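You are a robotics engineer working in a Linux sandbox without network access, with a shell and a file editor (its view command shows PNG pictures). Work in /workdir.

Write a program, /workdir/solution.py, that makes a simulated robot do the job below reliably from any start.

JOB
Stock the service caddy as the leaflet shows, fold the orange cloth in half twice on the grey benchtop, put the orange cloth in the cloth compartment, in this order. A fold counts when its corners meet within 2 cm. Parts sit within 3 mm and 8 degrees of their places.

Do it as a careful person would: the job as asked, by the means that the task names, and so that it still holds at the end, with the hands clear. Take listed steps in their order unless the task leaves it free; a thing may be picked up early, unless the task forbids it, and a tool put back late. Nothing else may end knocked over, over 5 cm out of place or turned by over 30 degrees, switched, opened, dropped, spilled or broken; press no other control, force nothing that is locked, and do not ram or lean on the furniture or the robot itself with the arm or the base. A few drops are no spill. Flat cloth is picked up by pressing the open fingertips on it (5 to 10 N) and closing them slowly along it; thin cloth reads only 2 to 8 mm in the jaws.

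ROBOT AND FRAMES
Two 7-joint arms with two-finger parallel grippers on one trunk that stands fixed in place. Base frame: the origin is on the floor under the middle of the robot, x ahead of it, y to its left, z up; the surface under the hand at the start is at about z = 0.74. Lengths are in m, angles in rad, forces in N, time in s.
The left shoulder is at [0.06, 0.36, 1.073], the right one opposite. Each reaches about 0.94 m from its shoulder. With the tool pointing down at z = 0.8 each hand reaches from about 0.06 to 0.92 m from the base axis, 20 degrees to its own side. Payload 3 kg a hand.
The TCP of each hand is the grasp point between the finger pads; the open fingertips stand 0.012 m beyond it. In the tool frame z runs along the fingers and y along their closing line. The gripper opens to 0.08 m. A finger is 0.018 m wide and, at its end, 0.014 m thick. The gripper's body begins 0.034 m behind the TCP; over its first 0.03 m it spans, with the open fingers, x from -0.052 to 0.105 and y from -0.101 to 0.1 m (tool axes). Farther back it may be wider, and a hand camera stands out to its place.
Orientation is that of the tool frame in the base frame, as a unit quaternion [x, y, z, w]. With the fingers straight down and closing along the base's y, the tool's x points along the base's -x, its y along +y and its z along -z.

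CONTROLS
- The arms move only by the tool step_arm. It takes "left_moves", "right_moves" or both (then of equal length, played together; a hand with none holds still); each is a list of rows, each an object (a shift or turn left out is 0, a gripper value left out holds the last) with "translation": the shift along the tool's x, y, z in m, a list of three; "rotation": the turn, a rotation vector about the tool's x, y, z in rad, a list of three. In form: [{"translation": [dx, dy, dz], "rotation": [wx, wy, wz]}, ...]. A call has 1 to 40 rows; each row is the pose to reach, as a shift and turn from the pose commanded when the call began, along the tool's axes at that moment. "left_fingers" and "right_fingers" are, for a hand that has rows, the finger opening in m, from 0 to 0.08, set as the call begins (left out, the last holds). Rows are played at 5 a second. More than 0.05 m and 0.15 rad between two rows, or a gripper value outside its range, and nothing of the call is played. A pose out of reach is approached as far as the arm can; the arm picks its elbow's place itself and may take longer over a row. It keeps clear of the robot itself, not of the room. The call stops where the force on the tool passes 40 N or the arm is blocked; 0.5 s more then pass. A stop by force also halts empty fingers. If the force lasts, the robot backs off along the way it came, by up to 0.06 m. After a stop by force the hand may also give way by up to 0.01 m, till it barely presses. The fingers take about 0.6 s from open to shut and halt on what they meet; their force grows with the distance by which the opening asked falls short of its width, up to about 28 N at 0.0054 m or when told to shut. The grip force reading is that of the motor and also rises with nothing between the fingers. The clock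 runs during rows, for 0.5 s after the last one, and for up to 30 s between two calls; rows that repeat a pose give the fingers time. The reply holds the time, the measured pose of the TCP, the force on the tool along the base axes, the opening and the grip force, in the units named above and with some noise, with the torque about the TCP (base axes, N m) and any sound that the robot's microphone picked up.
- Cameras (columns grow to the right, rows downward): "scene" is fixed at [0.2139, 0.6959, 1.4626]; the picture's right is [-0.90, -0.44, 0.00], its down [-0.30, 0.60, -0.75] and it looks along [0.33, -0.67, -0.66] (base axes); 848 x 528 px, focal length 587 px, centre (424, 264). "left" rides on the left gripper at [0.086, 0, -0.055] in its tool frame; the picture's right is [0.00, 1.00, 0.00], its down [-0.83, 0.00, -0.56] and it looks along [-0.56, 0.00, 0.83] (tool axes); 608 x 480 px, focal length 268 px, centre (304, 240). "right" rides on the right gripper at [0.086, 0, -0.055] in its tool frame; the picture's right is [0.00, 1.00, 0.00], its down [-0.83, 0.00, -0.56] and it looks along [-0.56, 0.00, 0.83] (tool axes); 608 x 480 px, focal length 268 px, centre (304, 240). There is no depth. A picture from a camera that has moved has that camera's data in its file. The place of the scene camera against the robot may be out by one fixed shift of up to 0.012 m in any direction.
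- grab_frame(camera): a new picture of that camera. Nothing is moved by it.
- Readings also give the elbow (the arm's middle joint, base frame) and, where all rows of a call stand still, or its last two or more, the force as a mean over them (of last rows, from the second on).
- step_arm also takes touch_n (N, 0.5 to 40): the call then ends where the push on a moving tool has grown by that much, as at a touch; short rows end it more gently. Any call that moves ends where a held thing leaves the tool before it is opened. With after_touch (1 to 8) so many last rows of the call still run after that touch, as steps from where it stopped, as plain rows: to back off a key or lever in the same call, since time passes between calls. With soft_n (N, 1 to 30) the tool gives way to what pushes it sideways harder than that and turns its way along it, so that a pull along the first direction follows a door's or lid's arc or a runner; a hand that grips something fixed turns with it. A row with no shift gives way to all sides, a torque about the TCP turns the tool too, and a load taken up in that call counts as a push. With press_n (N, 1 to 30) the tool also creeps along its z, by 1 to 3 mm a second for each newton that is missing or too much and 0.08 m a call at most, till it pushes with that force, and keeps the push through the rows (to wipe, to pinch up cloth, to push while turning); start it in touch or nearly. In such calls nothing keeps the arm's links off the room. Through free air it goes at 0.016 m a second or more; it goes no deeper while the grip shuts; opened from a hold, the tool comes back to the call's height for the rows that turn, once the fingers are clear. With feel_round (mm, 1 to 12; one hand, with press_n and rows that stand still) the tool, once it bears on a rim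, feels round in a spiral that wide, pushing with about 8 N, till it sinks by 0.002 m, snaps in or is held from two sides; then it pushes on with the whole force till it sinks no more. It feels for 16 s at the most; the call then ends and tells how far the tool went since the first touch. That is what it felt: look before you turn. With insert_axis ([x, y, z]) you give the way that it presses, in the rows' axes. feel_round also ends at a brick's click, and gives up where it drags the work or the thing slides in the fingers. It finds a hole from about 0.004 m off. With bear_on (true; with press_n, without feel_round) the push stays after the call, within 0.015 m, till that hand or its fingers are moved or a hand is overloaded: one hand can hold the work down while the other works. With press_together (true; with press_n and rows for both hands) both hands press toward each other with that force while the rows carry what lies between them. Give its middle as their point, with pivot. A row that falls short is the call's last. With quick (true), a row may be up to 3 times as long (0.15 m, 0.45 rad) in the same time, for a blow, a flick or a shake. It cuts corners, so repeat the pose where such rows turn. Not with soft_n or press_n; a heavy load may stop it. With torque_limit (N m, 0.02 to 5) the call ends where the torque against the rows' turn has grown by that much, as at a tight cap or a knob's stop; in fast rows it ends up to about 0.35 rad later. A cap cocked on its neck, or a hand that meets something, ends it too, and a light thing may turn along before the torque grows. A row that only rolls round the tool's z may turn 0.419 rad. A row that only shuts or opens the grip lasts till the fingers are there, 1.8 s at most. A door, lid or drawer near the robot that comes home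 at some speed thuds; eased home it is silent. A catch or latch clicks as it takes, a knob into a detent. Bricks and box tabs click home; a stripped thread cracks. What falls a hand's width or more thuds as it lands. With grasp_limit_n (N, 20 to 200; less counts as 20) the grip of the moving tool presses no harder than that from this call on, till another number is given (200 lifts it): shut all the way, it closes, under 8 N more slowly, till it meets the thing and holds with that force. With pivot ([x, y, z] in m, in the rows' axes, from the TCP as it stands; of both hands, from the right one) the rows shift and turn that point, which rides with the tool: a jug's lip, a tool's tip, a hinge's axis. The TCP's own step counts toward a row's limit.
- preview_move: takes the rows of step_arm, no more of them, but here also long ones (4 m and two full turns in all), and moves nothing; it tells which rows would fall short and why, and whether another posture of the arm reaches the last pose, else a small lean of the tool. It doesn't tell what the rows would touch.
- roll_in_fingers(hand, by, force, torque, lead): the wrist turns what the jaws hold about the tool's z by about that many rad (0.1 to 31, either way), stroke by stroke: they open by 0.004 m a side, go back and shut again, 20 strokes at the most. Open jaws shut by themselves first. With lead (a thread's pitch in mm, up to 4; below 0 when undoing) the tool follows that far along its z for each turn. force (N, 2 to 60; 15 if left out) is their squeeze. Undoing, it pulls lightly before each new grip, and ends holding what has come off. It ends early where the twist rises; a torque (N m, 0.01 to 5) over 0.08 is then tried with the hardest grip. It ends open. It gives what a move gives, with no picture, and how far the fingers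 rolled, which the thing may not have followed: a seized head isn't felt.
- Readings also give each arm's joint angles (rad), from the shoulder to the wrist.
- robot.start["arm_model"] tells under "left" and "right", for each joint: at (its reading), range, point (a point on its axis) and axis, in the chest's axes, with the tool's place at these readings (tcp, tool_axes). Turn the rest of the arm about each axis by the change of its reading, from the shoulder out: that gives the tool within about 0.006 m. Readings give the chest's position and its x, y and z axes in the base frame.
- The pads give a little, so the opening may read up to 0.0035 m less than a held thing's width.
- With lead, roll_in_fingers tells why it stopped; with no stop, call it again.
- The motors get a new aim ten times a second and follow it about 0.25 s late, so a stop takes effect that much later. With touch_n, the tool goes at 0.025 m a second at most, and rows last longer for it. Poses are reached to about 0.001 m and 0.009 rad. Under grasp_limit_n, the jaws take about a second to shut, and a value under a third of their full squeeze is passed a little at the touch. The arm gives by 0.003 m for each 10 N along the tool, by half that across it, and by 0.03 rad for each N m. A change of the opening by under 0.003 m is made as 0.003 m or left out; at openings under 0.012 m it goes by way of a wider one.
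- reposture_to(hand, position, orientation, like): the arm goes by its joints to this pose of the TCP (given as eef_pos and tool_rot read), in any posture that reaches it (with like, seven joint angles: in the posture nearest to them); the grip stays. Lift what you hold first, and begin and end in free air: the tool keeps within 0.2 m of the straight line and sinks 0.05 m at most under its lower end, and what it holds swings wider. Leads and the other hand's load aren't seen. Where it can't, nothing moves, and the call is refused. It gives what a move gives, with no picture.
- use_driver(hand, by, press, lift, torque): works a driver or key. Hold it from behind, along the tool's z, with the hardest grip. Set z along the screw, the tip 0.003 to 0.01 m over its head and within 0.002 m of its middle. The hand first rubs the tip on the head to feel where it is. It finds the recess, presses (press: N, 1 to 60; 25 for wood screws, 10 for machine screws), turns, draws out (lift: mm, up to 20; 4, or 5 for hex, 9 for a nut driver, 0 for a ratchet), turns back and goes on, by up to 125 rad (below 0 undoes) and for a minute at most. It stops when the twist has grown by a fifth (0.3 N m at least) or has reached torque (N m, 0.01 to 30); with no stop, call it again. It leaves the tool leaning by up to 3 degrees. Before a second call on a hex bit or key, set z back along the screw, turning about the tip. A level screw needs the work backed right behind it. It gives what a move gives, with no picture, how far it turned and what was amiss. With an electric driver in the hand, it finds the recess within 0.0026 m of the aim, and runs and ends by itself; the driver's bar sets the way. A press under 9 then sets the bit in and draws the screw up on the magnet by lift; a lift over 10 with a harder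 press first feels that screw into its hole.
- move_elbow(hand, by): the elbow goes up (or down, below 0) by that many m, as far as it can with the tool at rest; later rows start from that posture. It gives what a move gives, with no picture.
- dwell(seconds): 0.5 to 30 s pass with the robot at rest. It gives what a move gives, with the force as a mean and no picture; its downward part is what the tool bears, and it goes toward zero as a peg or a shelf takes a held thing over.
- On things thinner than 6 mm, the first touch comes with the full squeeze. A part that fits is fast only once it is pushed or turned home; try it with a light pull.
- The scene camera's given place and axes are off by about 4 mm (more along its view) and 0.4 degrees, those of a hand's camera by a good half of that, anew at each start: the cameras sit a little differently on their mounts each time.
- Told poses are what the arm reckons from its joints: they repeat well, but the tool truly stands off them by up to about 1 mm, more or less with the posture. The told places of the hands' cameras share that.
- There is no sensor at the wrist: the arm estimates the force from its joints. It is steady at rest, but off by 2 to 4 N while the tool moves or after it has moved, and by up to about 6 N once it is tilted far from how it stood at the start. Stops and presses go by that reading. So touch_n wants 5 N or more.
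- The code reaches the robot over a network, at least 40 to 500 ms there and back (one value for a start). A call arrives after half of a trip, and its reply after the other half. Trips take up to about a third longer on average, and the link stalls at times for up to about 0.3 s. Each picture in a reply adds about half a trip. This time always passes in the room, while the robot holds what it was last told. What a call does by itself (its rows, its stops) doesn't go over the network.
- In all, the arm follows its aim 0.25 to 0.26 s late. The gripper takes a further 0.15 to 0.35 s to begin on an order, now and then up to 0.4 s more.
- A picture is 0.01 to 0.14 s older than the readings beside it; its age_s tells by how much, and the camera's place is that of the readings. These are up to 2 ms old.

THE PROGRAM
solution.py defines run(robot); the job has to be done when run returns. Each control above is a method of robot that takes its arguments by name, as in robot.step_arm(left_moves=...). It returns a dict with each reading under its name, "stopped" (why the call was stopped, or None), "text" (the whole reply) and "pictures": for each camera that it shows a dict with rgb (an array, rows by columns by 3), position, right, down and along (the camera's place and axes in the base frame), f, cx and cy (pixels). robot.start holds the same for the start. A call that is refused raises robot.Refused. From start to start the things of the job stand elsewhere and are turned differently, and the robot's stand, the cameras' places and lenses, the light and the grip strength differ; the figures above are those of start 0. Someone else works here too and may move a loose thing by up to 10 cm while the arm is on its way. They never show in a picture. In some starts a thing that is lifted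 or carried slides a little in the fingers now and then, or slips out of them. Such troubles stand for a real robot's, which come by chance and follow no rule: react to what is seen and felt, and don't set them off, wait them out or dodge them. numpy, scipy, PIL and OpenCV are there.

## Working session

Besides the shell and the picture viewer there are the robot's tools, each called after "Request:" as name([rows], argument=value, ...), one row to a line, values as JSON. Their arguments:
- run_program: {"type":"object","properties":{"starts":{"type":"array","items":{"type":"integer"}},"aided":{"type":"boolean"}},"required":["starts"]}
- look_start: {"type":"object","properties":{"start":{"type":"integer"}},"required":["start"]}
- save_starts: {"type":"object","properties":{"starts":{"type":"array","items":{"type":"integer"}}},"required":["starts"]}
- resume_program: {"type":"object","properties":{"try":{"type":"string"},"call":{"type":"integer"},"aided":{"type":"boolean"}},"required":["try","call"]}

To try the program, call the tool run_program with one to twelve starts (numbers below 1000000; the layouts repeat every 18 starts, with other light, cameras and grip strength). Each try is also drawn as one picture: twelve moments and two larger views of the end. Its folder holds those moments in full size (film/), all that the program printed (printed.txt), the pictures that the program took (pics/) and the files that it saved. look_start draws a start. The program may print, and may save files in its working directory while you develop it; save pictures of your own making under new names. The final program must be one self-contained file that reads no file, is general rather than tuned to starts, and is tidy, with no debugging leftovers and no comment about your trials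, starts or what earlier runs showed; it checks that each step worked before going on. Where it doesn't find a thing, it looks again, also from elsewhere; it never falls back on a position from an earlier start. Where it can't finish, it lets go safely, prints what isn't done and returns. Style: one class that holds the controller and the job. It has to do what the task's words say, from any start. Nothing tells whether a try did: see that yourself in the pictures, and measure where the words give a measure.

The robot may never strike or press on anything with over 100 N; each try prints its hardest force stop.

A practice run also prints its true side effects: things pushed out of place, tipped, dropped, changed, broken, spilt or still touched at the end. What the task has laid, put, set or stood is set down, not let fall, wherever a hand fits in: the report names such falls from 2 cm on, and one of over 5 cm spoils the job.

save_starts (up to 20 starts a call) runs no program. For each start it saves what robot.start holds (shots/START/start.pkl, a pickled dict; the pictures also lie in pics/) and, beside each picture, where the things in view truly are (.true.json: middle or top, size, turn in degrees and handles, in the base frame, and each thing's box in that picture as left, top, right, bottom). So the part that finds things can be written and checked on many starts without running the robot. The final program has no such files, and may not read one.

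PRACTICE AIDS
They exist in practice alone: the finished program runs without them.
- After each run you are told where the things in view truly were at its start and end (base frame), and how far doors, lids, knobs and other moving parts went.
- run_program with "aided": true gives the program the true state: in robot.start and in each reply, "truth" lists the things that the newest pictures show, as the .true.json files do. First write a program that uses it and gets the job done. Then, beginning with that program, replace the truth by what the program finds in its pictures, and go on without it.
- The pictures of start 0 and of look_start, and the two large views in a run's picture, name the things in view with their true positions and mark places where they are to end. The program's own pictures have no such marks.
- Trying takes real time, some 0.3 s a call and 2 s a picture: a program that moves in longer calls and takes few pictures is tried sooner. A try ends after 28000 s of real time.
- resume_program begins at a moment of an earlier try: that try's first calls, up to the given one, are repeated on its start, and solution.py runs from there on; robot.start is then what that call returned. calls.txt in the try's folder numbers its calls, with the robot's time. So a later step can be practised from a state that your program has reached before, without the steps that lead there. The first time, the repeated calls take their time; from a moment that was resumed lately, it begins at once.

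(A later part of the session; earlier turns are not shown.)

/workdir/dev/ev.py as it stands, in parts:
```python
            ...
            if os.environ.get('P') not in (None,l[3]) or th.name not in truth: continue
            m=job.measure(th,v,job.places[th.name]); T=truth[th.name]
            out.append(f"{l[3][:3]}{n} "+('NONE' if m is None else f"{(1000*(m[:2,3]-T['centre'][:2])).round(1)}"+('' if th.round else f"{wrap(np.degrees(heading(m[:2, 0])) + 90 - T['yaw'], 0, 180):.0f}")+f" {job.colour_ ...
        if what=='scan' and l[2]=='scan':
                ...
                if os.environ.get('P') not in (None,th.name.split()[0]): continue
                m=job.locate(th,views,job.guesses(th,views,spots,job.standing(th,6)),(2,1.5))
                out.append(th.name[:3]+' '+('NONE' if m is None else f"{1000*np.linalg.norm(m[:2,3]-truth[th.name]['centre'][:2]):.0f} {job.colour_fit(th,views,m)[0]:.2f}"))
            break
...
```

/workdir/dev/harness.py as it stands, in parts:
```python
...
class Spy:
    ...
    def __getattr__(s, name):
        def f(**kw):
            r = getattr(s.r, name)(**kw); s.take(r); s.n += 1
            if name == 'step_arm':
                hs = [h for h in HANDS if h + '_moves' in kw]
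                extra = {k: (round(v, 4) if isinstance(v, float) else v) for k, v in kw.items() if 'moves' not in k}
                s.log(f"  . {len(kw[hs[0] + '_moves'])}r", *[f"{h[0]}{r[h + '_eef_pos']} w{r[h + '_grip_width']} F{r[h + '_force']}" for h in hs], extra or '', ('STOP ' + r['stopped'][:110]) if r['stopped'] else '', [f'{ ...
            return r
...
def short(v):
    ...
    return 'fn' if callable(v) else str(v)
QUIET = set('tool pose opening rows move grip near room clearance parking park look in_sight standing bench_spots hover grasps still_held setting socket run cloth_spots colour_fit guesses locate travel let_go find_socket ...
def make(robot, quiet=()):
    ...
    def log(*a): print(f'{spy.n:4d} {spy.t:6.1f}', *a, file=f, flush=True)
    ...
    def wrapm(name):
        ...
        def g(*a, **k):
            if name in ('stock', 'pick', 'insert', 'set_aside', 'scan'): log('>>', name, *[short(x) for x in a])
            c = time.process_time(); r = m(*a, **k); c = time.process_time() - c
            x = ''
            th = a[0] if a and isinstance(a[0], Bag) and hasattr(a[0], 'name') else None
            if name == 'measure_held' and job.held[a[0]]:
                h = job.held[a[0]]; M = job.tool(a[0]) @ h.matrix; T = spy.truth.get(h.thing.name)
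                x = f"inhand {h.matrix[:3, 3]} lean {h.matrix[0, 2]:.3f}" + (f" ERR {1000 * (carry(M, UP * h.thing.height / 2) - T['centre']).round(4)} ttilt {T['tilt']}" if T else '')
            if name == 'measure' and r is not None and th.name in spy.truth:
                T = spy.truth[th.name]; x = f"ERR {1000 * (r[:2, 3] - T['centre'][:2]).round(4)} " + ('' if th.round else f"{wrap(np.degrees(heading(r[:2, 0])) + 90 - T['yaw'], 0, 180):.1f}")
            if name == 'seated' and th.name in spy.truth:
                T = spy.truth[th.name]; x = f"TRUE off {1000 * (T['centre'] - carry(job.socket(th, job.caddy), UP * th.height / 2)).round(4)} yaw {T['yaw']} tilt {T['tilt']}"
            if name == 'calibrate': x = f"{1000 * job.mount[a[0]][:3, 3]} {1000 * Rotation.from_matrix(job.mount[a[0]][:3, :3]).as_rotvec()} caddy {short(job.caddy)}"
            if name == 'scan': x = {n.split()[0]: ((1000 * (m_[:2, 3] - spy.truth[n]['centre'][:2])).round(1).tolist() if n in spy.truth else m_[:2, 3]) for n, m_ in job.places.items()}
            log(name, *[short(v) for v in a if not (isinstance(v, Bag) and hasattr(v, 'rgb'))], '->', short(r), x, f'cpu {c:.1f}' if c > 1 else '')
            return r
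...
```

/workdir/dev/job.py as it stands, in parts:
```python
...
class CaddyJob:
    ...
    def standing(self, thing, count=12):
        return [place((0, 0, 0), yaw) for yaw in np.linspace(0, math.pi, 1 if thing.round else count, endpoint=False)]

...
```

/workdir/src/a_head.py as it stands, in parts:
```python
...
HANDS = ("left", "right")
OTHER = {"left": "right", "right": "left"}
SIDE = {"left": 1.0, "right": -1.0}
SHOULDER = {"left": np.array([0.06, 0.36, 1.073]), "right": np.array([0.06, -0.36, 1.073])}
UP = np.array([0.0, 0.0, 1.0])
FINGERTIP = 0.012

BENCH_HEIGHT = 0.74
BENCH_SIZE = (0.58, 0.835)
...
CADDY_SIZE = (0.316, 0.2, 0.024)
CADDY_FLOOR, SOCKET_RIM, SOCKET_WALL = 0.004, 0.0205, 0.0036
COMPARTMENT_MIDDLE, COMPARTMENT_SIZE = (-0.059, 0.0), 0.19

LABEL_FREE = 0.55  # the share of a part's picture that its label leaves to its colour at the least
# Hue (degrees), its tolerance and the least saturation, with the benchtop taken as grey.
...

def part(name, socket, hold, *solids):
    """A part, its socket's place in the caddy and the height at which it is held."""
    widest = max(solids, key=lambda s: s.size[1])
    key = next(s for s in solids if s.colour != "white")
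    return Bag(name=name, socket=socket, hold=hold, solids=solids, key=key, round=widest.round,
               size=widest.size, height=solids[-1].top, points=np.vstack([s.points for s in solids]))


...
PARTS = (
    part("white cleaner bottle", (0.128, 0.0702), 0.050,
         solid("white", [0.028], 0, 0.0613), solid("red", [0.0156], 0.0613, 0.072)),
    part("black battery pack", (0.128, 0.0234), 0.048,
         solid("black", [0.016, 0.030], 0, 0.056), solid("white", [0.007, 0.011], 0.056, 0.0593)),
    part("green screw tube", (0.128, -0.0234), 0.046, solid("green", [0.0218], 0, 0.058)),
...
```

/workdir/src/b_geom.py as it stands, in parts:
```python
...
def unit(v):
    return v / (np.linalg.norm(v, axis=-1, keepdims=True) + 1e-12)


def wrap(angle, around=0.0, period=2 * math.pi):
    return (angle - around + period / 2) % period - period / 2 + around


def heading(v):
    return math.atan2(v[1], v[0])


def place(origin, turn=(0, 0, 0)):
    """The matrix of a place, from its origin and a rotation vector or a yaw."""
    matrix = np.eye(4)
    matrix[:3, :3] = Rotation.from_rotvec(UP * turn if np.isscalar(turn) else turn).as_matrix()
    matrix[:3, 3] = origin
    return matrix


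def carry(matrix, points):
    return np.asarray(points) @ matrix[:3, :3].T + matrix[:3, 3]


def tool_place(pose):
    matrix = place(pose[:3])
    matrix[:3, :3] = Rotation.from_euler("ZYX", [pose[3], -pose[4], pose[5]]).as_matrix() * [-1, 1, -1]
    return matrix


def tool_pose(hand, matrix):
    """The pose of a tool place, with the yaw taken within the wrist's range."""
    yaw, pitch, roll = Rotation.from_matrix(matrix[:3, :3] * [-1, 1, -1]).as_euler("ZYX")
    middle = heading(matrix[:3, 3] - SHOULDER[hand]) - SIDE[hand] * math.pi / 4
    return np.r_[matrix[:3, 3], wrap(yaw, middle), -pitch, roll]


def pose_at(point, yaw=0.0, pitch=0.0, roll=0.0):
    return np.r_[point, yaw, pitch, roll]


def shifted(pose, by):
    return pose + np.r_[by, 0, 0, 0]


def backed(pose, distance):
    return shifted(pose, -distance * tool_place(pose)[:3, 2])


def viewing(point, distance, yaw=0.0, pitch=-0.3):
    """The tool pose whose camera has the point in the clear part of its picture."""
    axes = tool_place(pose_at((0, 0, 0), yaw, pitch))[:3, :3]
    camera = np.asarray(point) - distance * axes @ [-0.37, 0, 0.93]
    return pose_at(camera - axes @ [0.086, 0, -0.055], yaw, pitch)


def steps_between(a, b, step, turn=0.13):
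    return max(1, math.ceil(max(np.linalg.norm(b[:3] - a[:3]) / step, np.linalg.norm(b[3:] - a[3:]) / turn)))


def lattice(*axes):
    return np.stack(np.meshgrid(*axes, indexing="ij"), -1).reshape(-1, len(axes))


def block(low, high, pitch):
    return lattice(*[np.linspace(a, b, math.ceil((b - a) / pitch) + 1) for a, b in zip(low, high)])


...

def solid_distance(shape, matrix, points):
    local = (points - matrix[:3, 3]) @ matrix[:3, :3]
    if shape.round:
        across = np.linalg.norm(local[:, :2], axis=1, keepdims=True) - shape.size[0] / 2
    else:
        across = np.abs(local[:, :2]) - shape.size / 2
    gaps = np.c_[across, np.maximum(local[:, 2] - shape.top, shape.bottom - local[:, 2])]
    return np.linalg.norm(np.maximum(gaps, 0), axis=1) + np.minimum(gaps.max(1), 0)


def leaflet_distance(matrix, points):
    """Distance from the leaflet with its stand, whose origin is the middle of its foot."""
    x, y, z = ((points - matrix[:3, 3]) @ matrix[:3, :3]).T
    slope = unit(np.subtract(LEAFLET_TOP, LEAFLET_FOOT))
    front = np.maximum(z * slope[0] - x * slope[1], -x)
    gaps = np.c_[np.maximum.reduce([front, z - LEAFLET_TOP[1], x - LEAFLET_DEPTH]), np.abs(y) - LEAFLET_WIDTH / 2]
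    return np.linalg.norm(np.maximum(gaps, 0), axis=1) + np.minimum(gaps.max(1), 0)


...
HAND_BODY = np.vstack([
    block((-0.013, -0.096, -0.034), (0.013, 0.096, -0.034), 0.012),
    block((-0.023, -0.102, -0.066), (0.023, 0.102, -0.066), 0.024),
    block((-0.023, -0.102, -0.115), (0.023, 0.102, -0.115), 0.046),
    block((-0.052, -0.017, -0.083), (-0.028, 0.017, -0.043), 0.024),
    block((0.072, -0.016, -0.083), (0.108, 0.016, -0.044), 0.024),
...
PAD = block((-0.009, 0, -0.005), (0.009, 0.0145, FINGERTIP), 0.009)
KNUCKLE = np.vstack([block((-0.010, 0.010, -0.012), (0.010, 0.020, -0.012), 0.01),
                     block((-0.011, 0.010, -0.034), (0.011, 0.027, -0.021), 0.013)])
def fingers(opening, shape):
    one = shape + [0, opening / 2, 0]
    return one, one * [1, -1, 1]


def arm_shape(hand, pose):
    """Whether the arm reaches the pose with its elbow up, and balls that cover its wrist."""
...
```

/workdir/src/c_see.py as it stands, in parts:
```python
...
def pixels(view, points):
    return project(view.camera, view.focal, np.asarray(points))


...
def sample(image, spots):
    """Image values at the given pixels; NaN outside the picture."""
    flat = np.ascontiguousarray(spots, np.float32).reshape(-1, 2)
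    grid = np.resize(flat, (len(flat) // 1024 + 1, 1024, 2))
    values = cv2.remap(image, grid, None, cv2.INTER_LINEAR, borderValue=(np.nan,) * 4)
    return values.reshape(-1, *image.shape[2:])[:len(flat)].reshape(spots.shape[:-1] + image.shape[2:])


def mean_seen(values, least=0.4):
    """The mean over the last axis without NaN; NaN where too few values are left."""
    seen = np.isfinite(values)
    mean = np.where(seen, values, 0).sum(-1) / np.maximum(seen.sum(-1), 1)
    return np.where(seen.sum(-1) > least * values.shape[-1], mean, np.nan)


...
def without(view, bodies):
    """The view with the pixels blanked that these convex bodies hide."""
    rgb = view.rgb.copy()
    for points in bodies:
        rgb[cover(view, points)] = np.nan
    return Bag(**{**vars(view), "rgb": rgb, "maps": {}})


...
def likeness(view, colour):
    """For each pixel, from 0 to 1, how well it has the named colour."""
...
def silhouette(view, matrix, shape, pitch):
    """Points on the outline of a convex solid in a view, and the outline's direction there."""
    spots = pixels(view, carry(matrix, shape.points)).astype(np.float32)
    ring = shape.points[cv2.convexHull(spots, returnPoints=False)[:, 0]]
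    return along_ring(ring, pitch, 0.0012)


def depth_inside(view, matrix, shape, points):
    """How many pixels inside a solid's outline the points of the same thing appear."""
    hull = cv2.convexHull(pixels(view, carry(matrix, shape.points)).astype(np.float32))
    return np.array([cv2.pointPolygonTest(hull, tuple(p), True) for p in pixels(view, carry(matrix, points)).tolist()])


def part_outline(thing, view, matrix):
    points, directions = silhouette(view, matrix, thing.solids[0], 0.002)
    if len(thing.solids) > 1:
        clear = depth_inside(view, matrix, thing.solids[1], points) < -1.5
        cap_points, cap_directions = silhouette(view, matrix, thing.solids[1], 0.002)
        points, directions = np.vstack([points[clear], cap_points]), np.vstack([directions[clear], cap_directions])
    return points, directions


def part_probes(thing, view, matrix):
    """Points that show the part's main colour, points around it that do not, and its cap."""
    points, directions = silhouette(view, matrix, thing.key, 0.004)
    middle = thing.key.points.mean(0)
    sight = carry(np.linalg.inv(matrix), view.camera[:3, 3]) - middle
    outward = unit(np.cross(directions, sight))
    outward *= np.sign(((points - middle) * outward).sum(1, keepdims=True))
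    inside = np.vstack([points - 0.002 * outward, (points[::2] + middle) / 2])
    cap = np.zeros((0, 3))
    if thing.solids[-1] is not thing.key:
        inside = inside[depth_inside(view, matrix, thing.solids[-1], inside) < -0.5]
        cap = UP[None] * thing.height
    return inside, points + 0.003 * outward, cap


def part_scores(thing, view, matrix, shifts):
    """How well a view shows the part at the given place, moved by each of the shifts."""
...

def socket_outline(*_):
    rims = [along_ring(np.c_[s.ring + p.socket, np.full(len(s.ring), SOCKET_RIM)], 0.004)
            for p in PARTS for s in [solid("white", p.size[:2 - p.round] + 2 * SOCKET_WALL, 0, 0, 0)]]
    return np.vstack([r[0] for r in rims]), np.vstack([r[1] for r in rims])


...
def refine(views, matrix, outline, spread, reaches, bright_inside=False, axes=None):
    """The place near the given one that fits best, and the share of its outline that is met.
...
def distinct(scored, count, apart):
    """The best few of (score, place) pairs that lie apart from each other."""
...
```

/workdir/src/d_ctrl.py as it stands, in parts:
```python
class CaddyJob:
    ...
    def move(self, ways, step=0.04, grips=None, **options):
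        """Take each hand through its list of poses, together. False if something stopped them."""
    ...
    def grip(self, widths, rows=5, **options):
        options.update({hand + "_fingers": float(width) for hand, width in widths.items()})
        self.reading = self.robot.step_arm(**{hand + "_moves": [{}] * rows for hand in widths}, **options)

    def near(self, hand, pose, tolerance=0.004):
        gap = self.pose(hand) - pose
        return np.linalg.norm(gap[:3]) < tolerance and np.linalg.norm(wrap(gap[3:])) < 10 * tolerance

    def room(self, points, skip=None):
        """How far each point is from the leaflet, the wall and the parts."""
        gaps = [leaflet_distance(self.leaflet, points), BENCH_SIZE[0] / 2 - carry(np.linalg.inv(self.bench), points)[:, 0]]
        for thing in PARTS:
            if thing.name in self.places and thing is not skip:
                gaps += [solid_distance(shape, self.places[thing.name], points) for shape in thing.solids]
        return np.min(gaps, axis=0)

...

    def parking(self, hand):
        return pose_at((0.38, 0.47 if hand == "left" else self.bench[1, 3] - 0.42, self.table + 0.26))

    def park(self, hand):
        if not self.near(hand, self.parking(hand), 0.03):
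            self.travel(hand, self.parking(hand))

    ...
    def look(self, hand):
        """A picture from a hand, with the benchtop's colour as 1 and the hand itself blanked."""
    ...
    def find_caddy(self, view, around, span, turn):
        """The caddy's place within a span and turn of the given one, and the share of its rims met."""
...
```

View /tmp/a.png

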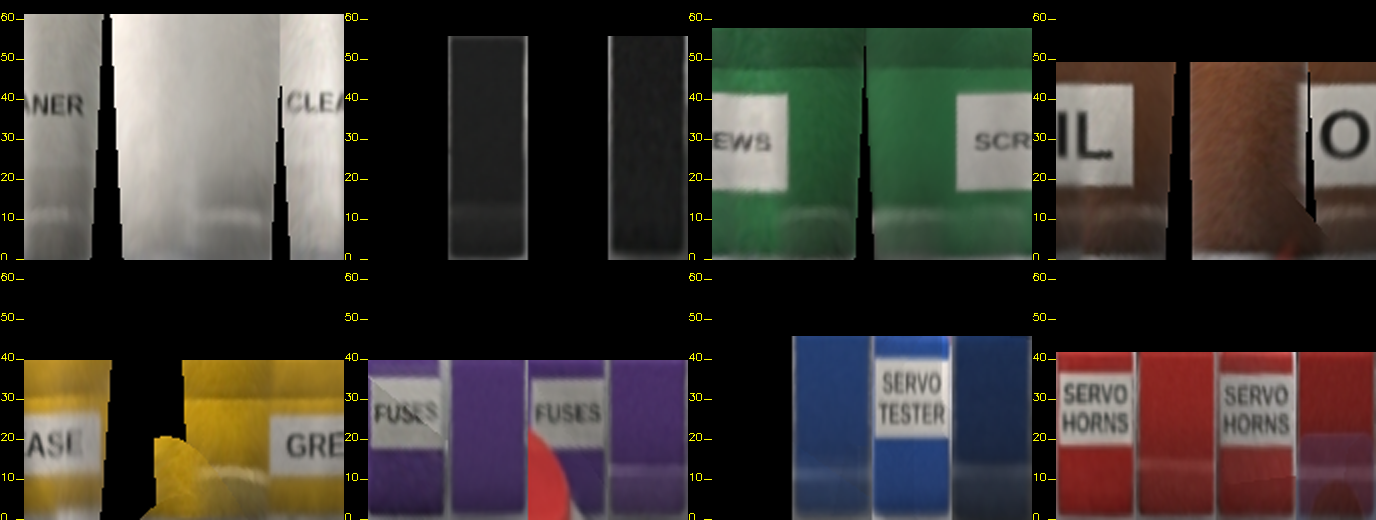

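```bash
cd /workdir; python - <<'E'
s=open('src/a_head.py').read()
s=s.replace('''def part(name, socket, hold, *solids):
    """A part, its socket's place in the caddy and the height at which it is held."""
    widest = max(solids, key=lambda s: s.size[1])
    key = next(s for s in solids if s.colour != "white")
    return Bag(name=name, socket=socket, hold=hold, solids=solids, key=key, round=widest.round,
               size=widest.size, height=solids[-1].top, points=np.vstack([s.points for s in solids]))
''','''def part(name, socket, hold, *solids):
    """A part, its socket's place in the caddy and the height at which it is held."""
    body, key = solids[0], next(s for s in solids if s.colour != "white")
    return Bag(name=name, socket=socket, hold=hold, solids=solids, body=body, key=key, round=body.round,
               size=body.size, height=solids[-1].top, points=np.vstack([s.points for s in solids]))
''')
s=s.replace("FINGERTIP = 0.012\n","FINGERTIP = 0.012\nRIGHTING = 0.44  # the pitch at which a fallen part is taken, so that a quarter turn stands it up\n")
s=s.replace("LABEL_FREE =","LID = 0.010  # tubes and pots have a darker lid; boxes have their label in the upper half\nLABEL_FREE =")
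open('src/a_head.py','w').write(s)

s=open('src/b_geom.py').read()
s=s.replace('''def solid_distance(''','''def lies(matrix):
    return matrix[2, 2] < 0.7


def end_for_end(thing, matrix):
    return matrix @ place(UP * thing.body.top, (math.pi, 0, 0))


def postures(thing, fallen, step):
    """The ways in which a part can stand, or lie, on the origin."""
    if not fallen:
        return [place((0, 0, 0), yaw) for yaw in np.arange(0, step / 2 if thing.round else 3.1, step)]
    return [place(UP * thing.size[side] / 2, yaw) @ place((0, 0, 0), (0, math.pi / 2, 0))
            @ place(-UP * thing.height / 2, side * math.pi / 2)
            for side in range(2 - thing.round) for yaw in np.arange(0, 6.2 if len(thing.solids) > 1 else 3.1, step)]


def solid_distance(''')
s=s.replace('''def leaflet_distance(''','''def caddy_distance(matrix, points):
    """Distance from the caddy, with only the cloth compartment taken as hollow."""
    local = (points - matrix[:3, 3]) @ matrix[:3, :3]
    outside = (np.abs(local[:, :2]) - np.array(CADDY_SIZE[:2]) / 2).max(1)
    hollow = COMPARTMENT_SIZE / 2 - np.abs(local[:, :2] - COMPARTMENT_MIDDLE).max(1)
    return np.maximum.reduce([outside, hollow, local[:, 2] - CADDY_SIZE[2]])


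def leaflet_distance(''')
open('src/b_geom.py','w').write(s)

s=open('src/c_see.py').read()
s=s.replace('''def socket_outline(''','''def top_sign(thing, view, matrix):
    """How clearly a view shows the lid or label where this place has it: about 1 if so, 0 if not."""
    top, ring = thing.body.top, thing.body.ring
    if thing.round:
        normals, light, dark = unit(ring), top - LID - np.array([0.0015, 0.0025]), top - LID + np.array([0.0015, 0.0025])
    else:
        ring = lattice(np.array([-0.5, 0.5]), np.linspace(-0.3, 0.3, 7)) * thing.size
        normals, light, dark = np.sign(ring) * [1, 0], top * np.linspace(0.6, 0.82, 5), top * np.linspace(0.18, 0.4, 5)
    eye = carry(np.linalg.inv(matrix), view.camera[:3, 3]) - UP * top / 2
    ring = ring[normals @ unit(eye)[:2] > 0.3]
    spots = [pixels(view, carry(matrix, np.c_[np.repeat(ring, len(z), 0), np.tile(z, len(ring))])) for z in (light, dark)]
    if thing.round:
        plain = np.min([sample(likeness(view, thing.key.colour), s) for s in spots], axis=0) > 0.5
        contrast = np.log(np.divide(*[sample(view.rgb, s[plain]).max(1) + 0.02 for s in spots])) / 0.2
    else:
        contrast = np.log(np.divide(*[sample(view.rgb, s).min(1) + 0.05 for s in spots]))
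    return np.nanmedian(contrast) if np.isfinite(contrast).sum() > 3 else 0.0


def socket_outline(''')
s=s.replace("silhouette(view, matrix, thing.solids[0], 0.002)","silhouette(view, matrix, thing.body, 0.002)")
s=s.replace('''        cap_points, cap_directions = silhouette(view, matrix, thing.solids[1], 0.002)
        points, directions = np.vstack([points[clear], cap_points]), np.vstack([directions[clear], cap_directions])
''','''        cap_points, cap_directions = silhouette(view, matrix, thing.solids[1], 0.002)
        shown = sees_top(thing, view, matrix) | (depth_inside(view, matrix, thing.body, cap_points) < -1.5)
        points = np.vstack([points[clear], cap_points[shown]])
        directions = np.vstack([directions[clear], cap_directions[shown]])
''')
s=s.replace('''def part_outline(''','''def sees_top(thing, view, matrix):
    return carry(np.linalg.inv(matrix), view.camera[:3, 3])[2] > thing.body.top


def part_outline(''')
s=s.replace('''    if thing.solids[-1] is not thing.key:
        inside''','''    if thing.solids[-1] is not thing.key and sees_top(thing, view, matrix):
        inside''')
open('src/c_see.py','w').write(s)

s=open('src/d_ctrl.py').read()
a=s.index("    def room("); b=s.index("    def parking(")
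s=s[:a]+'''    def room(self, points, target=None):
        """How far each point is from the leaflet, the wall and the parts other than a target."""
        gaps = [leaflet_distance(self.leaflet, points), BENCH_SIZE[0] / 2 - carry(np.linalg.inv(self.bench), points)[:, 0]]
        if target is not None:
            gaps.append(caddy_distance(self.caddy, points))
        for thing in PARTS:
            if thing.name in self.places and thing is not target:
                gaps += [solid_distance(shape, self.places[thing.name], points) for shape in thing.solids]
        return np.min(gaps, axis=0)

    def clearance(self, hand, poses, opening, target=None, lenient=False):
        """The least gap between the arm and the room over these poses; -1 if one is out of reach."""
        tips = np.vstack(fingers(opening, np.vstack([PAD, KNUCKLE])))
        if self.held[hand] is not None:
            tips = np.vstack([tips, carry(self.held[hand].matrix, self.held[hand].thing.points[::3])])
        points, radii, lowest = [], [], np.inf
        for pose in poses:
            reached, balls = arm_shape(hand, pose)
            if not reached and not lenient:
                return -1.0
            matrix = tool_place(pose)
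            body = carry(matrix, HAND_BODY)
            points += [carry(matrix, tips), body, balls[:, :3]]
            radii += [np.zeros(len(tips) + len(body)), balls[:, 3]]
            lowest = min(lowest, body[:, 2].min(), (balls[:, 2] - balls[:, 3]).min())
        return min((self.room(np.vstack(points), target) - np.concatenate(radii)).min(), lowest - self.table)

    def routes(self, hand, start, goal):
        """Lists of poses to pass between two poses, the plainest first."""
        def raised(pose, z):
            return shifted(pose, UP * max(0.0, z - pose[2]))

        def drawn_back(pose, x):
            return shifted(pose, [min(0.0, x - pose[0]), 0, 0])

        cruise = self.table + 0.095 + (self.held[hand].thing.hold if self.held[hand] else 0.005)
        for z in (cruise, cruise + 0.06):
            a, b = raised(start, z), raised(goal, z)
            yield from ([a, b], [a, np.r_[a[:3], b[3:]], b], [a, np.r_[b[:3], a[3:]], b])
            for x in self.leaflet[0, 3] - np.array([0.0, 0.06, 0.12]):
                yield [a, drawn_back(a, x), drawn_back(b, x), b]
            middle = np.array([self.leaflet[0, 3] - 0.14, SIDE[hand] * 0.06, z])
            yield [a, np.r_[middle, a[3:]], np.r_[middle, a[3], 0, 0], np.r_[middle, b[3], 0, 0], np.r_[middle, b[3:]], b]
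        yield [raised(start, self.table + 0.35), raised(goal, self.table + 0.35)]

    def travel(self, hand, goal, opening=None):
        """Go to a pose in free air, round the leaflet and over everything else."""
        start, width = self.pose(hand), max(self.opening(hand), opening or 0)
        wanted = min(0.015, self.clearance(hand, [start, goal], width, lenient=True) - 0.001)
        best, best_route = -np.inf, None
        for route in self.routes(hand, start, goal):
            corners = [start] + route + [goal]
            poses = np.vstack([np.linspace(a, b, steps_between(a, b, 0.02, 0.2) + 1)[1:]
                               for a, b in zip(corners, corners[1:])])
            gap = self.clearance(hand, poses, width, lenient=True)
            merit = min(0.0, gap - wanted) - 0.002 * sum(not arm_shape(hand, pose)[0] for pose in poses)
            if merit > best and gap > min(wanted, 0.003) - 0.002:
                best, best_route = merit, route
            if best == 0:
                break
        if best_route is None:
            return False
        arrived = self.move({hand: best_route + [goal]}, grips=None if opening is None else {hand: opening})
        if arrived and not self.near(hand, goal) and self.near(hand, goal, 0.03):
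            self.move({hand: [goal, goal]})
        return self.near(hand, goal, 0.008)

'''+s[b:]
open('src/d_ctrl.py','w').write(s)
E
cat > src/e_parts.py <<'E'

    # ------------------------------------------------------------ finding the parts

    def in_sight(self, view, point):
        return leaflet_distance(self.leaflet, np.linspace(point, view.camera[:3, 3], 30)).min() > 0.004

    def colour_fit(self, thing, views, matrix, shifts=np.zeros((1, 3))):
        """The part's score over the views that have it in sight, for each shift of its place."""
        middle = carry(matrix, thing.key.points.mean(0))
        scores = [part_scores(thing, view, matrix, shifts) for view in views if self.in_sight(view, middle)]
        scores = np.reshape(scores, (-1, len(shifts)))
        return np.nansum(scores, 0) / (np.isfinite(scores).sum(0) + 0.1)

    def guesses(self, thing, views, spots, ways):
        """The few places among these spots and postures at which the part's colours fit best."""
        coloured = [cv2.dilate(np.nan_to_num(likeness(view, thing.key.colour)), np.ones((5, 5))) for view in views]
        found = []
        for posture in ways:
            middle = carry(posture, UP * (0.2 * thing.key.bottom + 0.8 * thing.key.top))
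            hits = [np.nan_to_num(sample(image, pixels(view, spots + middle))) for view, image in zip(views, coloured)]
            left = spots[np.max(hits, axis=0) > 0.5]
            while len(left):
                close = np.abs(left - left[0]).max(1) < 0.05
                group, left = left[close], left[~close]
                scores = self.colour_fit(thing, views, place(group.mean(0)) @ posture, group - group.mean(0))
                found += [(scores[i], place(group[i]) @ posture) for i in np.argsort(-scores)[:40] if scores[i] > 0.2]
        return distinct(found, 5, 0.006)

    def locate(self, thing, views, spots, close):
        """The place, standing or fallen, that suits the part's colours and edges best; None if none does."""
        best, best_place = 1.0, None
        for fallen in (False, True):
            spread = (0.002, 0.002, 0.002 * fallen, 0, 0, 0 if thing.round and not fallen else 0.25)
            for guess in self.guesses(thing, views, spots, postures(thing, fallen, math.pi / (12 if close else 8))):
                matrix, share = refine(views, guess, lambda v, m: part_outline(thing, v, m), spread,
                                       (4, 2.5, 1.5) if close else (2, 1.5))
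                colours = self.colour_fit(thing, views, matrix)[0]
                if colours > 0.25 and colours + share - 0.08 * fallen > best:
                    best, best_place = colours + share - 0.08 * fallen, matrix
                if best > 1.65:
                    return best_place
        return best_place

    def bench_spots(self, pitch):
        half = np.r_[BENCH_SIZE, 0] / 2 + [0.004, 0.004, 0]
        spots = carry(self.bench, block(-half, half, pitch))
        return spots[np.minimum(caddy_distance(self.caddy, spots), leaflet_distance(self.leaflet, spots)) > 0.005]

    def cloth_spots(self, views, z):
        """The spots over the bench at which every view that has them shows the cloth."""
        spots = self.bench_spots(0.006) + UP * z
        shown = np.stack([sample(likeness(view, "orange"), pixels(view, spots)) for view in views], 1)
        spots = spots[np.nan_to_num(mean_seen(shown, 0)) > 0.75]
        for matrix in self.places.values():
            spots = spots[np.linalg.norm((spots - matrix[:3, 3])[:, :2], axis=1) > 0.02]
        return spots

    def view_from(self, hand, poses):
        """A picture from the first of these poses that the hand can take up; None if there is none."""
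        pose = next((p for p in poses if self.clearance(hand, [p], 0.08) > 0.015), None)
        if pose is None:
            return None
        self.park(OTHER[hand])
        return self.look(hand) if self.travel(hand, pose, 0.08) else None

    def scan(self, thorough=False):
        """Look over the bench for the parts that are not stocked yet, and for the cloth."""
        stands = [("left", -0.2, 0.0), ("left", -0.15, 0.27), ("left", 0.02, 0.36)]
        if thorough:
            stands += [("left", 0.15, 0.36), ("right", -0.03, 0.05), ("right", -0.12, -0.2), ("right", 0.1, -0.28)]
        views = []
        for hand, *spot in stands:
            poses = [viewing(carry(self.bench, np.r_[spot, 0]), 0.36, 0, pitch) for pitch in (-0.2, 0, 0.2)]
            views += filter(None, [self.view_from(hand, poses)])
        spots = self.bench_spots(0.003)
        for thing in PARTS:
            if thing.name not in self.stocked:
                self.note(thing, self.locate(thing, views, spots, False))
        self.heap = self.cloth_spots(views, 0.015)

    def note(self, thing, matrix):
        self.places.pop(thing.name, None)
        if matrix is not None:
            self.places[thing.name] = matrix

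    def measure(self, thing, view):
        """Bring the part's place up to date from a close view. False if it is not near there."""
        expected = self.places[thing.name]
        middle = np.r_[carry(expected, UP * thing.height / 2)[:2], self.table]
        for span in (0.014, 0.11):
            matrix = self.locate(thing, [view], middle + block((-span, -span, 0), (span, span, 0), 0.002), True)
            if matrix is not None:
                break
        if matrix is not None and matrix[:3, 2] @ expected[:3, 2] < -0.7 and not (thing.round and len(thing.solids) > 1):
            matrix = end_for_end(thing, matrix)
        self.note(thing, matrix)
        return matrix is not None

    def inspect(self, thing):
        """Look at a fallen part from its sides till it is clear which end is its top."""
        lead = 0.0
        for turn, hand in itertools.product((1.57, -1.57, 0.8, -0.8, 2.4, -2.4), ("right", "left")):
            matrix = self.places[thing.name]
            poses = [viewing(carry(matrix, UP * thing.height / 2), distance, heading(matrix[:2, 2]) + turn, pitch)
                     for distance in (0.17, 0.22) for pitch in (0.1, -0.2)]
            view = self.view_from(hand, [tool_pose(hand, tool_place(pose)) for pose in poses])
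            if view is None:
                continue
            if not self.measure(thing, view) or not lies(self.places[thing.name]) or thing.round and len(thing.solids) > 1:
                return
            matrix = self.places[thing.name]
            lead += top_sign(thing, view, matrix) - top_sign(thing, view, end_for_end(thing, matrix))
            if lead < 0:
                self.places[thing.name], lead = end_for_end(thing, matrix), -lead
            if lead > 0.6:
                return

    # ------------------------------------------------------------ moving the parts

    def hover(self, thing, grasp):
        return backed(grasp, thing.height - thing.hold + FINGERTIP + 0.015 + 0.02 * (grasp[2] < self.table + 0.03))

    def hold_point(self, thing, matrix):
        point = carry(matrix, UP * thing.hold)
        return np.r_[point[:2], max(point[2], carry(matrix, thing.points)[:, 2].min() + 0.017, self.table + 0.017)]

    def grasps(self, thing, hand, matrix, onward):
        """Ways to take a part, the best first. An onward one suits its socket, or stands it up."""
        point = self.hold_point(thing, matrix)
        natural = 0.6 * heading(point - SHOULDER[hand])
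        pitches = (0,) if onward else (0, 0.2, 0.4, 0.6, -0.2, -0.4)
        if lies(matrix):
            yaws, pitches = heading(-matrix[:2, 2]) + np.arange(2 - onward) * math.pi, (RIGHTING,) if onward else pitches
        elif thing.round:
            yaws = natural + np.arange(24) * math.pi / 12
        else:
            yaws = heading(matrix[:2, 1]) + np.arange(0, 4, 1 + onward) * math.pi / 2
        found = []
        for yaw, pitch in itertools.product(yaws, pitches):
            pose = tool_pose(hand, tool_place(pose_at(point, yaw, pitch)))
            width = np.ptp(carry(matrix, thing.body.points) @ tool_place(pose)[:3, 1])
            for margin in (0.008, 0.004):
                opening = width + 2 * margin
                gap = self.clearance(hand, [pose, self.hover(thing, pose)], opening, thing)
                tips = carry(tool_place(pose), np.vstack(fingers(opening, PAD)))
                to_cloth = np.linalg.norm(tips[:, None, :2] - self.heap[None, :, :2], axis=2).min(initial=1)
                cost = 0.25 * abs(pose[3] - natural) + 60 * max(0, 0.012 - to_cloth) + 100 * (0.008 - margin)
                if not (onward and lies(matrix)):
                    cost += 2 * abs(pitch) + 150 * max(0, 0.014 - gap)
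                if gap > (0.004 if onward else 0.001):
                    found.append(Bag(hand=hand, pose=pose, opening=opening, width=width, cost=cost + 1.5 * (not onward),
                                     inserts=onward and not lies(matrix)))
                if gap > 0.012 or gap < -0.004:
                    break
        return sorted(found, key=lambda grasp: grasp.cost)

    def onward_grasps(self, thing, matrix):
        return [grasp for hand in (HANDS if lies(matrix) else ["right"]) for grasp in self.grasps(thing, hand, matrix, True)]

    def choose_grasp(self, thing):
        matrix = self.places[thing.name]
        options = self.onward_grasps(thing, matrix)
        if all(grasp.cost > 1.5 for grasp in options):
            options += [grasp for hand in HANDS for grasp in self.grasps(thing, hand, matrix, False)]
        return min(options, key=lambda grasp: grasp.cost, default=None)

    def approach(self, thing):
        """Hover over a part till a close look bears out its place. Returns the grasp, or None."""
        for _ in range(4):
            grasp, expected = self.choose_grasp(thing), self.places[thing.name]
            if grasp is None:
                return None
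            self.park(OTHER[grasp.hand])
            if not (self.travel(grasp.hand, self.hover(thing, grasp.pose), grasp.opening)
                    and self.measure(thing, self.look(grasp.hand))):
                return None
            matrix = self.places[thing.name]
            if lies(matrix) and not lies(expected):
                return None
            axis = 2 if lies(matrix) else 0
            turn = wrap(heading(matrix[:2, axis]) - heading(expected[:2, axis]), 0, math.pi)
            turn *= lies(matrix) or not thing.round
            pose = pose_at(self.hold_point(thing, matrix), grasp.pose[3] + turn, grasp.pose[4])
            if (np.linalg.norm((pose - grasp.pose)[:3]) < 0.008 and abs(turn) < 0.25
                    and abs(np.ptp(carry(matrix, thing.body.points) @ tool_place(pose)[:3, 1]) - grasp.width) < 0.002
                    and self.clearance(grasp.hand, [pose], grasp.opening, thing) > 0.001):
                grasp.pose = pose
                return grasp
        return None

    def pick(self, thing):
        """Take a part from the bench. Returns the grasp, or None if the part is not in the hand."""
        grasp = self.approach(thing)
        if grasp is None:
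            return None
        hand, hover = grasp.hand, self.hover(thing, grasp.pose)
        self.move({hand: [hover, backed(hover, -0.01)]}, step=0.01)
        self.move({hand: [grasp.pose]}, step=0.005, touch_n=10)
        if self.near(hand, grasp.pose):
            self.grip({hand: 0})
            if abs(self.opening(hand) + 0.001 - grasp.width) < 0.003:
                in_hand = np.linalg.inv(self.tool(hand)) @ self.places.pop(thing.name)
                in_hand[1, 3] = 0
                self.held[hand] = Bag(thing=thing, matrix=in_hand, width=self.opening(hand), opening=grasp.opening)
                return grasp
            self.grip({hand: grasp.opening})
        self.move({hand: [hover]}, step=0.02)
        return None

    def still_held(self, hand):
        if self.held[hand] is not None and self.opening(hand) < self.held[hand].width - 0.005:
            self.held[hand] = None
        return self.held[hand] is not None

    def measure_held(self, hand, view):
        """Bring up to date how the held part sits in the fingers."""
        held, tool = self.held[hand], self.tool(hand)
        thing, matrix = held.thing, tool @ held.matrix
        slides = block((-0.009, 0, -0.004), (0.009, 0, 0.024), 0.0015)
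        best, start = -np.inf, matrix
        for lean in np.arange(-0.3, 0.31, 0.1):
            leaning = tool @ place((0, 0, 0), (0, lean, 0)) @ held.matrix
            scores = np.nan_to_num(part_scores(thing, view, leaning, slides @ tool[:3, :3].T))
            scores -= 4 * np.linalg.norm(slides, axis=1) + 0.3 * abs(lean)
            if scores.max() > best:
                best, start = scores.max(), place(tool[:3, :3] @ slides[scores.argmax()]) @ leaning
        fits = [refine([view], guess, lambda v, m: part_outline(thing, v, m), spread, reaches, axes=tool)
                for guess, spread, reaches in ((matrix, (0.0007, 0.0005, 0.0003, 0, 0.005, 0.01), (3, 2, 1.5)),
                                               (start, (0.003, 0.0005, 0.003, 0, 0.08, 0.01), (8, 5, 3, 2, 1.5)))]
        matrix, share = max(fits, key=lambda fit: fit[1] + 0.08 * (fit is fits[0]))
        if share > 0.4:
            held.matrix = np.linalg.inv(tool) @ matrix
        return share

    def setting(self, hand, point, yaw, upright=True):
        """The tool pose with this yaw that has the held part standing, or lying, on the point."""
        held = self.held[hand]
        pitch = -math.atan2(held.matrix[0, 2], -held.matrix[2, 2])
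        pose = pose_at((0, 0, 0), yaw, pitch if upright else pitch - math.copysign(math.pi / 2, pitch))
        matrix = tool_place(pose) @ held.matrix
        return shifted(pose, point - np.r_[matrix[:2, 3], carry(matrix, held.thing.points)[:, 2].min()])

    def let_go(self, hand, opening):
        """Open the fingers round a part that rests, and draw them off it."""
        held, pose = self.held[hand], self.pose(hand)
        self.places[held.thing.name] = self.tool(hand) @ held.matrix
        self.grip({hand: opening})
        self.held[hand] = None
        self.move({hand: [self.hover(held.thing, pose)]}, step=0.015)

    def free_spot(self, hand):
        """A spot, a yaw and whether upright: how to put the held part down so that it can be taken onward."""
        held = self.held[hand]
        spots = self.bench_spots(0.02)
        local = carry(np.linalg.inv(self.bench), spots)
        gaps = np.min([self.room(spots + UP * 0.03), leaflet_distance(self.leaflet, spots) - 0.03,
                       np.linalg.norm(spots[:, None, :2] - self.heap[None, :, :2], axis=2).min(1, initial=1),
                       local[:, 0] + BENCH_SIZE[0] / 2 + 0.01, BENCH_SIZE[1] / 2 - local[:, 1],
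                       carry(np.linalg.inv(self.caddy), spots)[:, 1] - CADDY_SIZE[1] / 2], axis=0)
        stretch = np.max([np.linalg.norm((spots - SHOULDER[h])[:, :2], axis=1) for h in (hand, "right")], axis=0)
        merit = np.minimum(gaps, 0.075) - 0.05 * stretch - np.maximum(0, stretch - 0.72)
        spots = spots[[i for i in np.argsort(-merit) if gaps[i] > 0.03]]
        fallback = None
        for upright in (True, False):
            if not -1.25 < self.setting(hand, spots[0], 0, upright)[4] < 0.85:
                continue
            for spot, turn in itertools.product(spots[:150], sorted(np.arange(-10, 11) * 0.3, key=abs)):
                pose = self.setting(hand, spot, 0.6 * heading(spot - SHOULDER[hand]) + turn, upright)
                poses = [pose, shifted(pose, UP * 0.1), self.hover(held.thing, pose)]
                if self.clearance(hand, poses, held.opening, held.thing) > (0.01 if upright else 0.003):
                    fallback = fallback or (spot, pose[3], upright)
                    if self.onward_grasps(held.thing, tool_place(pose) @ held.matrix):
                        return spot, pose[3], upright
        return fallback

    def set_aside(self, hand):
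        """Put the held part down on a free spot of the bench."""
        where = self.free_spot(hand)
        if where is None or not self.travel(hand, shifted(self.setting(hand, *where), UP * 0.03)) and self.still_held(hand):
            raise RuntimeError(f"no place can be reached for the {self.held[hand].thing.name}")
        if self.still_held(hand):
            self.measure_held(hand, self.look(hand))
            pose = self.setting(hand, *where)
            self.move({hand: [shifted(pose, UP * 0.008)]}, step=0.015)
            self.move({hand: [shifted(pose, UP * -0.001)]}, step=0.003, touch_n=6)
        if self.still_held(hand):
            self.let_go(hand, self.held[hand].opening)

    def socket(self, thing, caddy):
        return caddy @ place(np.r_[thing.socket, CADDY_FLOOR])

    def socket_yaw(self, thing):
        """The yaw of the right hand that has the most room at the part's socket."""
        held, goal = self.held["right"], self.socket(thing, self.caddy)
        if thing.round:
            yaws = np.arange(-3, 9) * math.pi / 8
        else:
            skew = heading((tool_place(pose_at((0, 0, 0))) @ held.matrix)[:2, 0])
            yaws = wrap(heading(goal[:2, 0]) - skew, math.pi / 2, math.pi) + np.array([0, -math.pi])

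        def merit(yaw):
            pose = self.setting("right", goal[:3, 3], yaw)
            gap = self.clearance("right", [pose, shifted(pose, UP * 0.025)], held.width + 0.009)
            return min(gap, 0.009) - 0.001 * abs(yaw - math.pi / 2)

        return max(yaws, key=merit)

    def find_sockets(self, view, hidden=()):
        """The caddy's place as this view shows it. A caddy that has been moved is noted anew."""
        bodies = [carry(self.places[p.name], p.points) for p in PARTS if p.name in self.stocked]
        seen, share = refine([without(view, bodies + list(hidden))], self.caddy, socket_outline,
                             (0.001, 0.001, 0.0003, 0, 0, 0.002), (5, 3, 1.5), True)
        if share < 0.55:
            found, found_share = self.find_caddy(without(view, hidden), self.caddy, 0.11, 0.3)
            seen = place(np.r_[found[:2, 3], self.table], heading(found[:2, 0])) if found_share > 0.55 else self.caddy
        if np.abs(seen - self.caddy).max() > 0.004:
            self.caddy = seen
            self.places.update({p.name: self.socket(p, seen) for p in PARTS if p.name in self.stocked})
        return seen

    def insert(self, thing):
        """Put the part that the right hand holds into its socket. True if it was let go there."""
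        hand, depth = "right", SOCKET_RIM - CADDY_FLOOR
        nudges = [(0, 0), (0, 0), (0.002, 0), (-0.002, 0), (0, 0.002), (0, -0.002)]
        for _ in range(9):
            yaw = self.socket_yaw(thing)
            above = shifted(self.setting(hand, self.socket(thing, self.caddy)[:3, 3], yaw), UP * (depth + 0.03))
            if self.near(hand, above, 0.03):
                self.move({hand: [above]}, step=0.015)
            else:
                self.travel(hand, above)
            if not self.still_held(hand) or not nudges:
                break
            view = self.look(hand)
            self.measure_held(hand, view)
            caddy = self.find_sockets(view, [carry(self.tool(hand) @ self.held[hand].matrix, thing.points)])
            home = self.setting(hand, carry(self.socket(thing, caddy), np.r_[nudges[0], 0]), self.socket_yaw(thing))
            if not self.near(hand, shifted(home, UP * (depth + 0.03)), 0.03):
                continue
            nudges.pop(0)
            self.move({hand: [shifted(home, UP * (depth + 0.005))] * 2}, step=0.015)
            self.move({hand: [shifted(home, UP * -0.001)]}, step=0.004, touch_n=9)
            if not self.still_held(hand):
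                break
            if self.pose(hand)[2] < home[2] + 0.006:
                self.let_go(hand, self.held[hand].width + 0.009)
                return True
            self.move({hand: [shifted(self.pose(hand), UP * 0.015)]}, step=0.01)
        if self.still_held(hand):
            self.set_aside(hand)
        return False

    def seated(self, thing, view):
        """Whether the view shows the part home in its socket."""
        goal = self.socket(thing, self.caddy)
        matrix, share = refine([view], goal, lambda v, m: part_outline(thing, v, m),
                               (0.001, 0.001, 0.001, 0, 0, 0), (4, 2, 1.5))
        coloured = thing.key.colour == "black" or part_scores(thing, view, matrix, np.zeros((1, 3)))[0] > 0.15
        return coloured and share > 0.45 and np.linalg.norm(matrix[:3, 3] - goal[:3, 3]) < 0.004

    def stock(self, thing):
        misses = 0
        for _ in range(10):
            if thing.name not in self.places:
                self.scan(thorough=misses > 0)
                misses += thing.name not in self.places
                if misses > 1:
                    break
            if thing.name in self.places and lies(self.places[thing.name]):
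                self.inspect(thing)
            if thing.name not in self.places:
                continue
            grasp = self.pick(thing)
            if grasp is None:
                self.note(thing, None)
            elif not grasp.inserts:
                self.set_aside(grasp.hand)
            elif self.insert(thing) and self.seated(thing, self.look("right")):
                self.places[thing.name] = self.socket(thing, self.caddy)
                self.stocked.add(thing.name)
                return
        raise RuntimeError(f"the {thing.name} could not be stocked")
E
sed -i "s/colour_fit guesses locate travel let_go find_sockets/colour_fit guesses locate travel let_go routes note hold_point onward_grasps view_from approach/" dev/harness.py
python - <<'E'
s=open('/workdir/dev/harness.py').read()
s=s.replace("""            if name == 'measure' and r is not None and th.name in spy.truth:
                T = spy.truth[th.name]; x = f"ERR {1000 * (r[:2, 3] - T['centre'][:2]).round(4)} " + ('' if th.round else f"{wrap(np.degrees(heading(r[:2, 0])) + 90 - T['yaw'], 0, 180):.1f}")""","""            if name in ('measure', 'inspect') and th.name in job.places:
                m_ = job.places[th.name]; T = spy.truth.get(th.name); x = short(m_) + (f" axis {m_[:3, 2].round(2)}" if lies(m_) else '')
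                if T: x += f" ERR {1000 * (carry(m_, UP * th.height / 2) - T['centre']).round(4)} " + (f"ttilt {T['tilt']}" if lies(m_) or T['tilt'] > 3 else '' if th.round else f"{wrap(np.degrees(heading(m_[:2, 0])) + 90 - T['yaw'], 0, 180):.1f}")""")
s=s.replace("""((1000 * (m_[:2, 3] - spy.truth[n]['centre'][:2])).round(1).tolist() if n in spy.truth else m_[:2, 3]) for n, m_ in job.places.items()}""","""(('L' if lies(m_) else '') + str(round(1000 * np.linalg.norm(carry(m_, UP * .027)[:2] - spy.truth[n]['centre'][:2]))) if n in spy.truth else ('L' if lies(m_) else '') + str(m_[:2, 3].round(3))) for n, m_ in job.places.items() if n not in job.stocked}""")
s=s.replace("('STOP ' + r['stopped'][:110])","('STOP ' + r['stopped'].split('): ')[-1].replace('the force on the tool ', '')[:44])")
open('/workdir/dev/harness.py','w').write(s)
s=open('/workdir/dev/ev.py').read()
s=s.replace("m=job.measure(th,v,job.places[th.name]); T","job.measure(th,v); m=job.places.get(th.name); T")
s=s.replace("(m[:2,3]-T['centre'][:2])","(carry(m,UP*th.height/2)[:2]-T['centre'][:2])")
s=s.replace("m=job.locate(th,views,job.guesses(th,views,spots,job.standing(th,6)),(2,1.5))","m=job.locate(th,views,spots,False)")
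s=s.replace("""f"{1000*np.linalg.norm(m[:2,3]-truth""","""'L'*int(lies(m))+f"{1000*np.linalg.norm(carry(m,UP*th.height/2)[:2]-truth""")
s=s.replace("                out.append(th.name[:3]","                out.append(f'{time.time()-t:.0f}s '+th.name[:3]")
s=s.replace("            break\n    print","            if not os.environ.get('ALL'): break\n    print")
open('/workdir/dev/ev.py','w').write(s)
E
dev/build.sh; python dev/ev.py scan '009_start1*'; ALL=1 P=black python dev/ev.py scan '009_start5' 008_start12;  python dev/ev.py measure '009_start12' 009_start5
```

```text
009_start12 1s whi 1 0.87; 6s bla L689 0.60; 6s gre 1 0.80; 7s bro 2 0.55; 7s yel 6 0.64; 8s pur 2 0.76; 8s blu 3 0.65; 9s red 3 0.80
009_start16 0s whi 3 0.93; 8s bla 3 0.73; 8s gre 2 0.86; 10s bro 3 0.73; 10s yel 1 0.79; 10s pur 3 0.84; 11s blu 3 0.81; 12s red 4 0.84
008_start12 5s bla L688 0.59; 5s bla L670 0.57; 5s bla L671 0.58; 5s bla L673 0.63; 5s bla L673 0.62; 5s bla L671 0.63; 5s bla L668 0.54
009_start5 5s bla 1 0.64; 5s bla L553 0.61
009_start12 whi30 [-0.3  0.2] 0.91; bla42 [-0.4 -0.5]2 0.81; bla52 [ 0.1 -0.8]-0 0.76; bla62 [-0.7 -0.7]2 0.73; gre72 [-0.6 -0.7] 0.82; bro84 [-0.7 -0.1] 0.67; yel97 [-5.3  2. ] 0.73; yel109 [-0.2 -0.3] 0.81; yel111 [-1.1 -0.7] 0.79; pur123 [-0.4 -0.6]1 0.90; blu135 [-0.5 -0.2]0 0.83; red147 [-0.5 -0.5]-0 0.90
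009_start5 whi30 [-0.2  0.3] 0.71; bla43 [-0.5  7. ]2 0.70; bla55 [0.4 0.6]-0 0.72; gre70 [0.1 0.2] 0.87; bro82 [-0.2 -0. ] 0.63; yel94 [-0.8 -0.7] 0.78; pur106 [-0.  -0.2]0 0.90; blu118 [ 1.3 -1.2]0 0.82; red130 [ 0.1 -1. ]0 0.90
```

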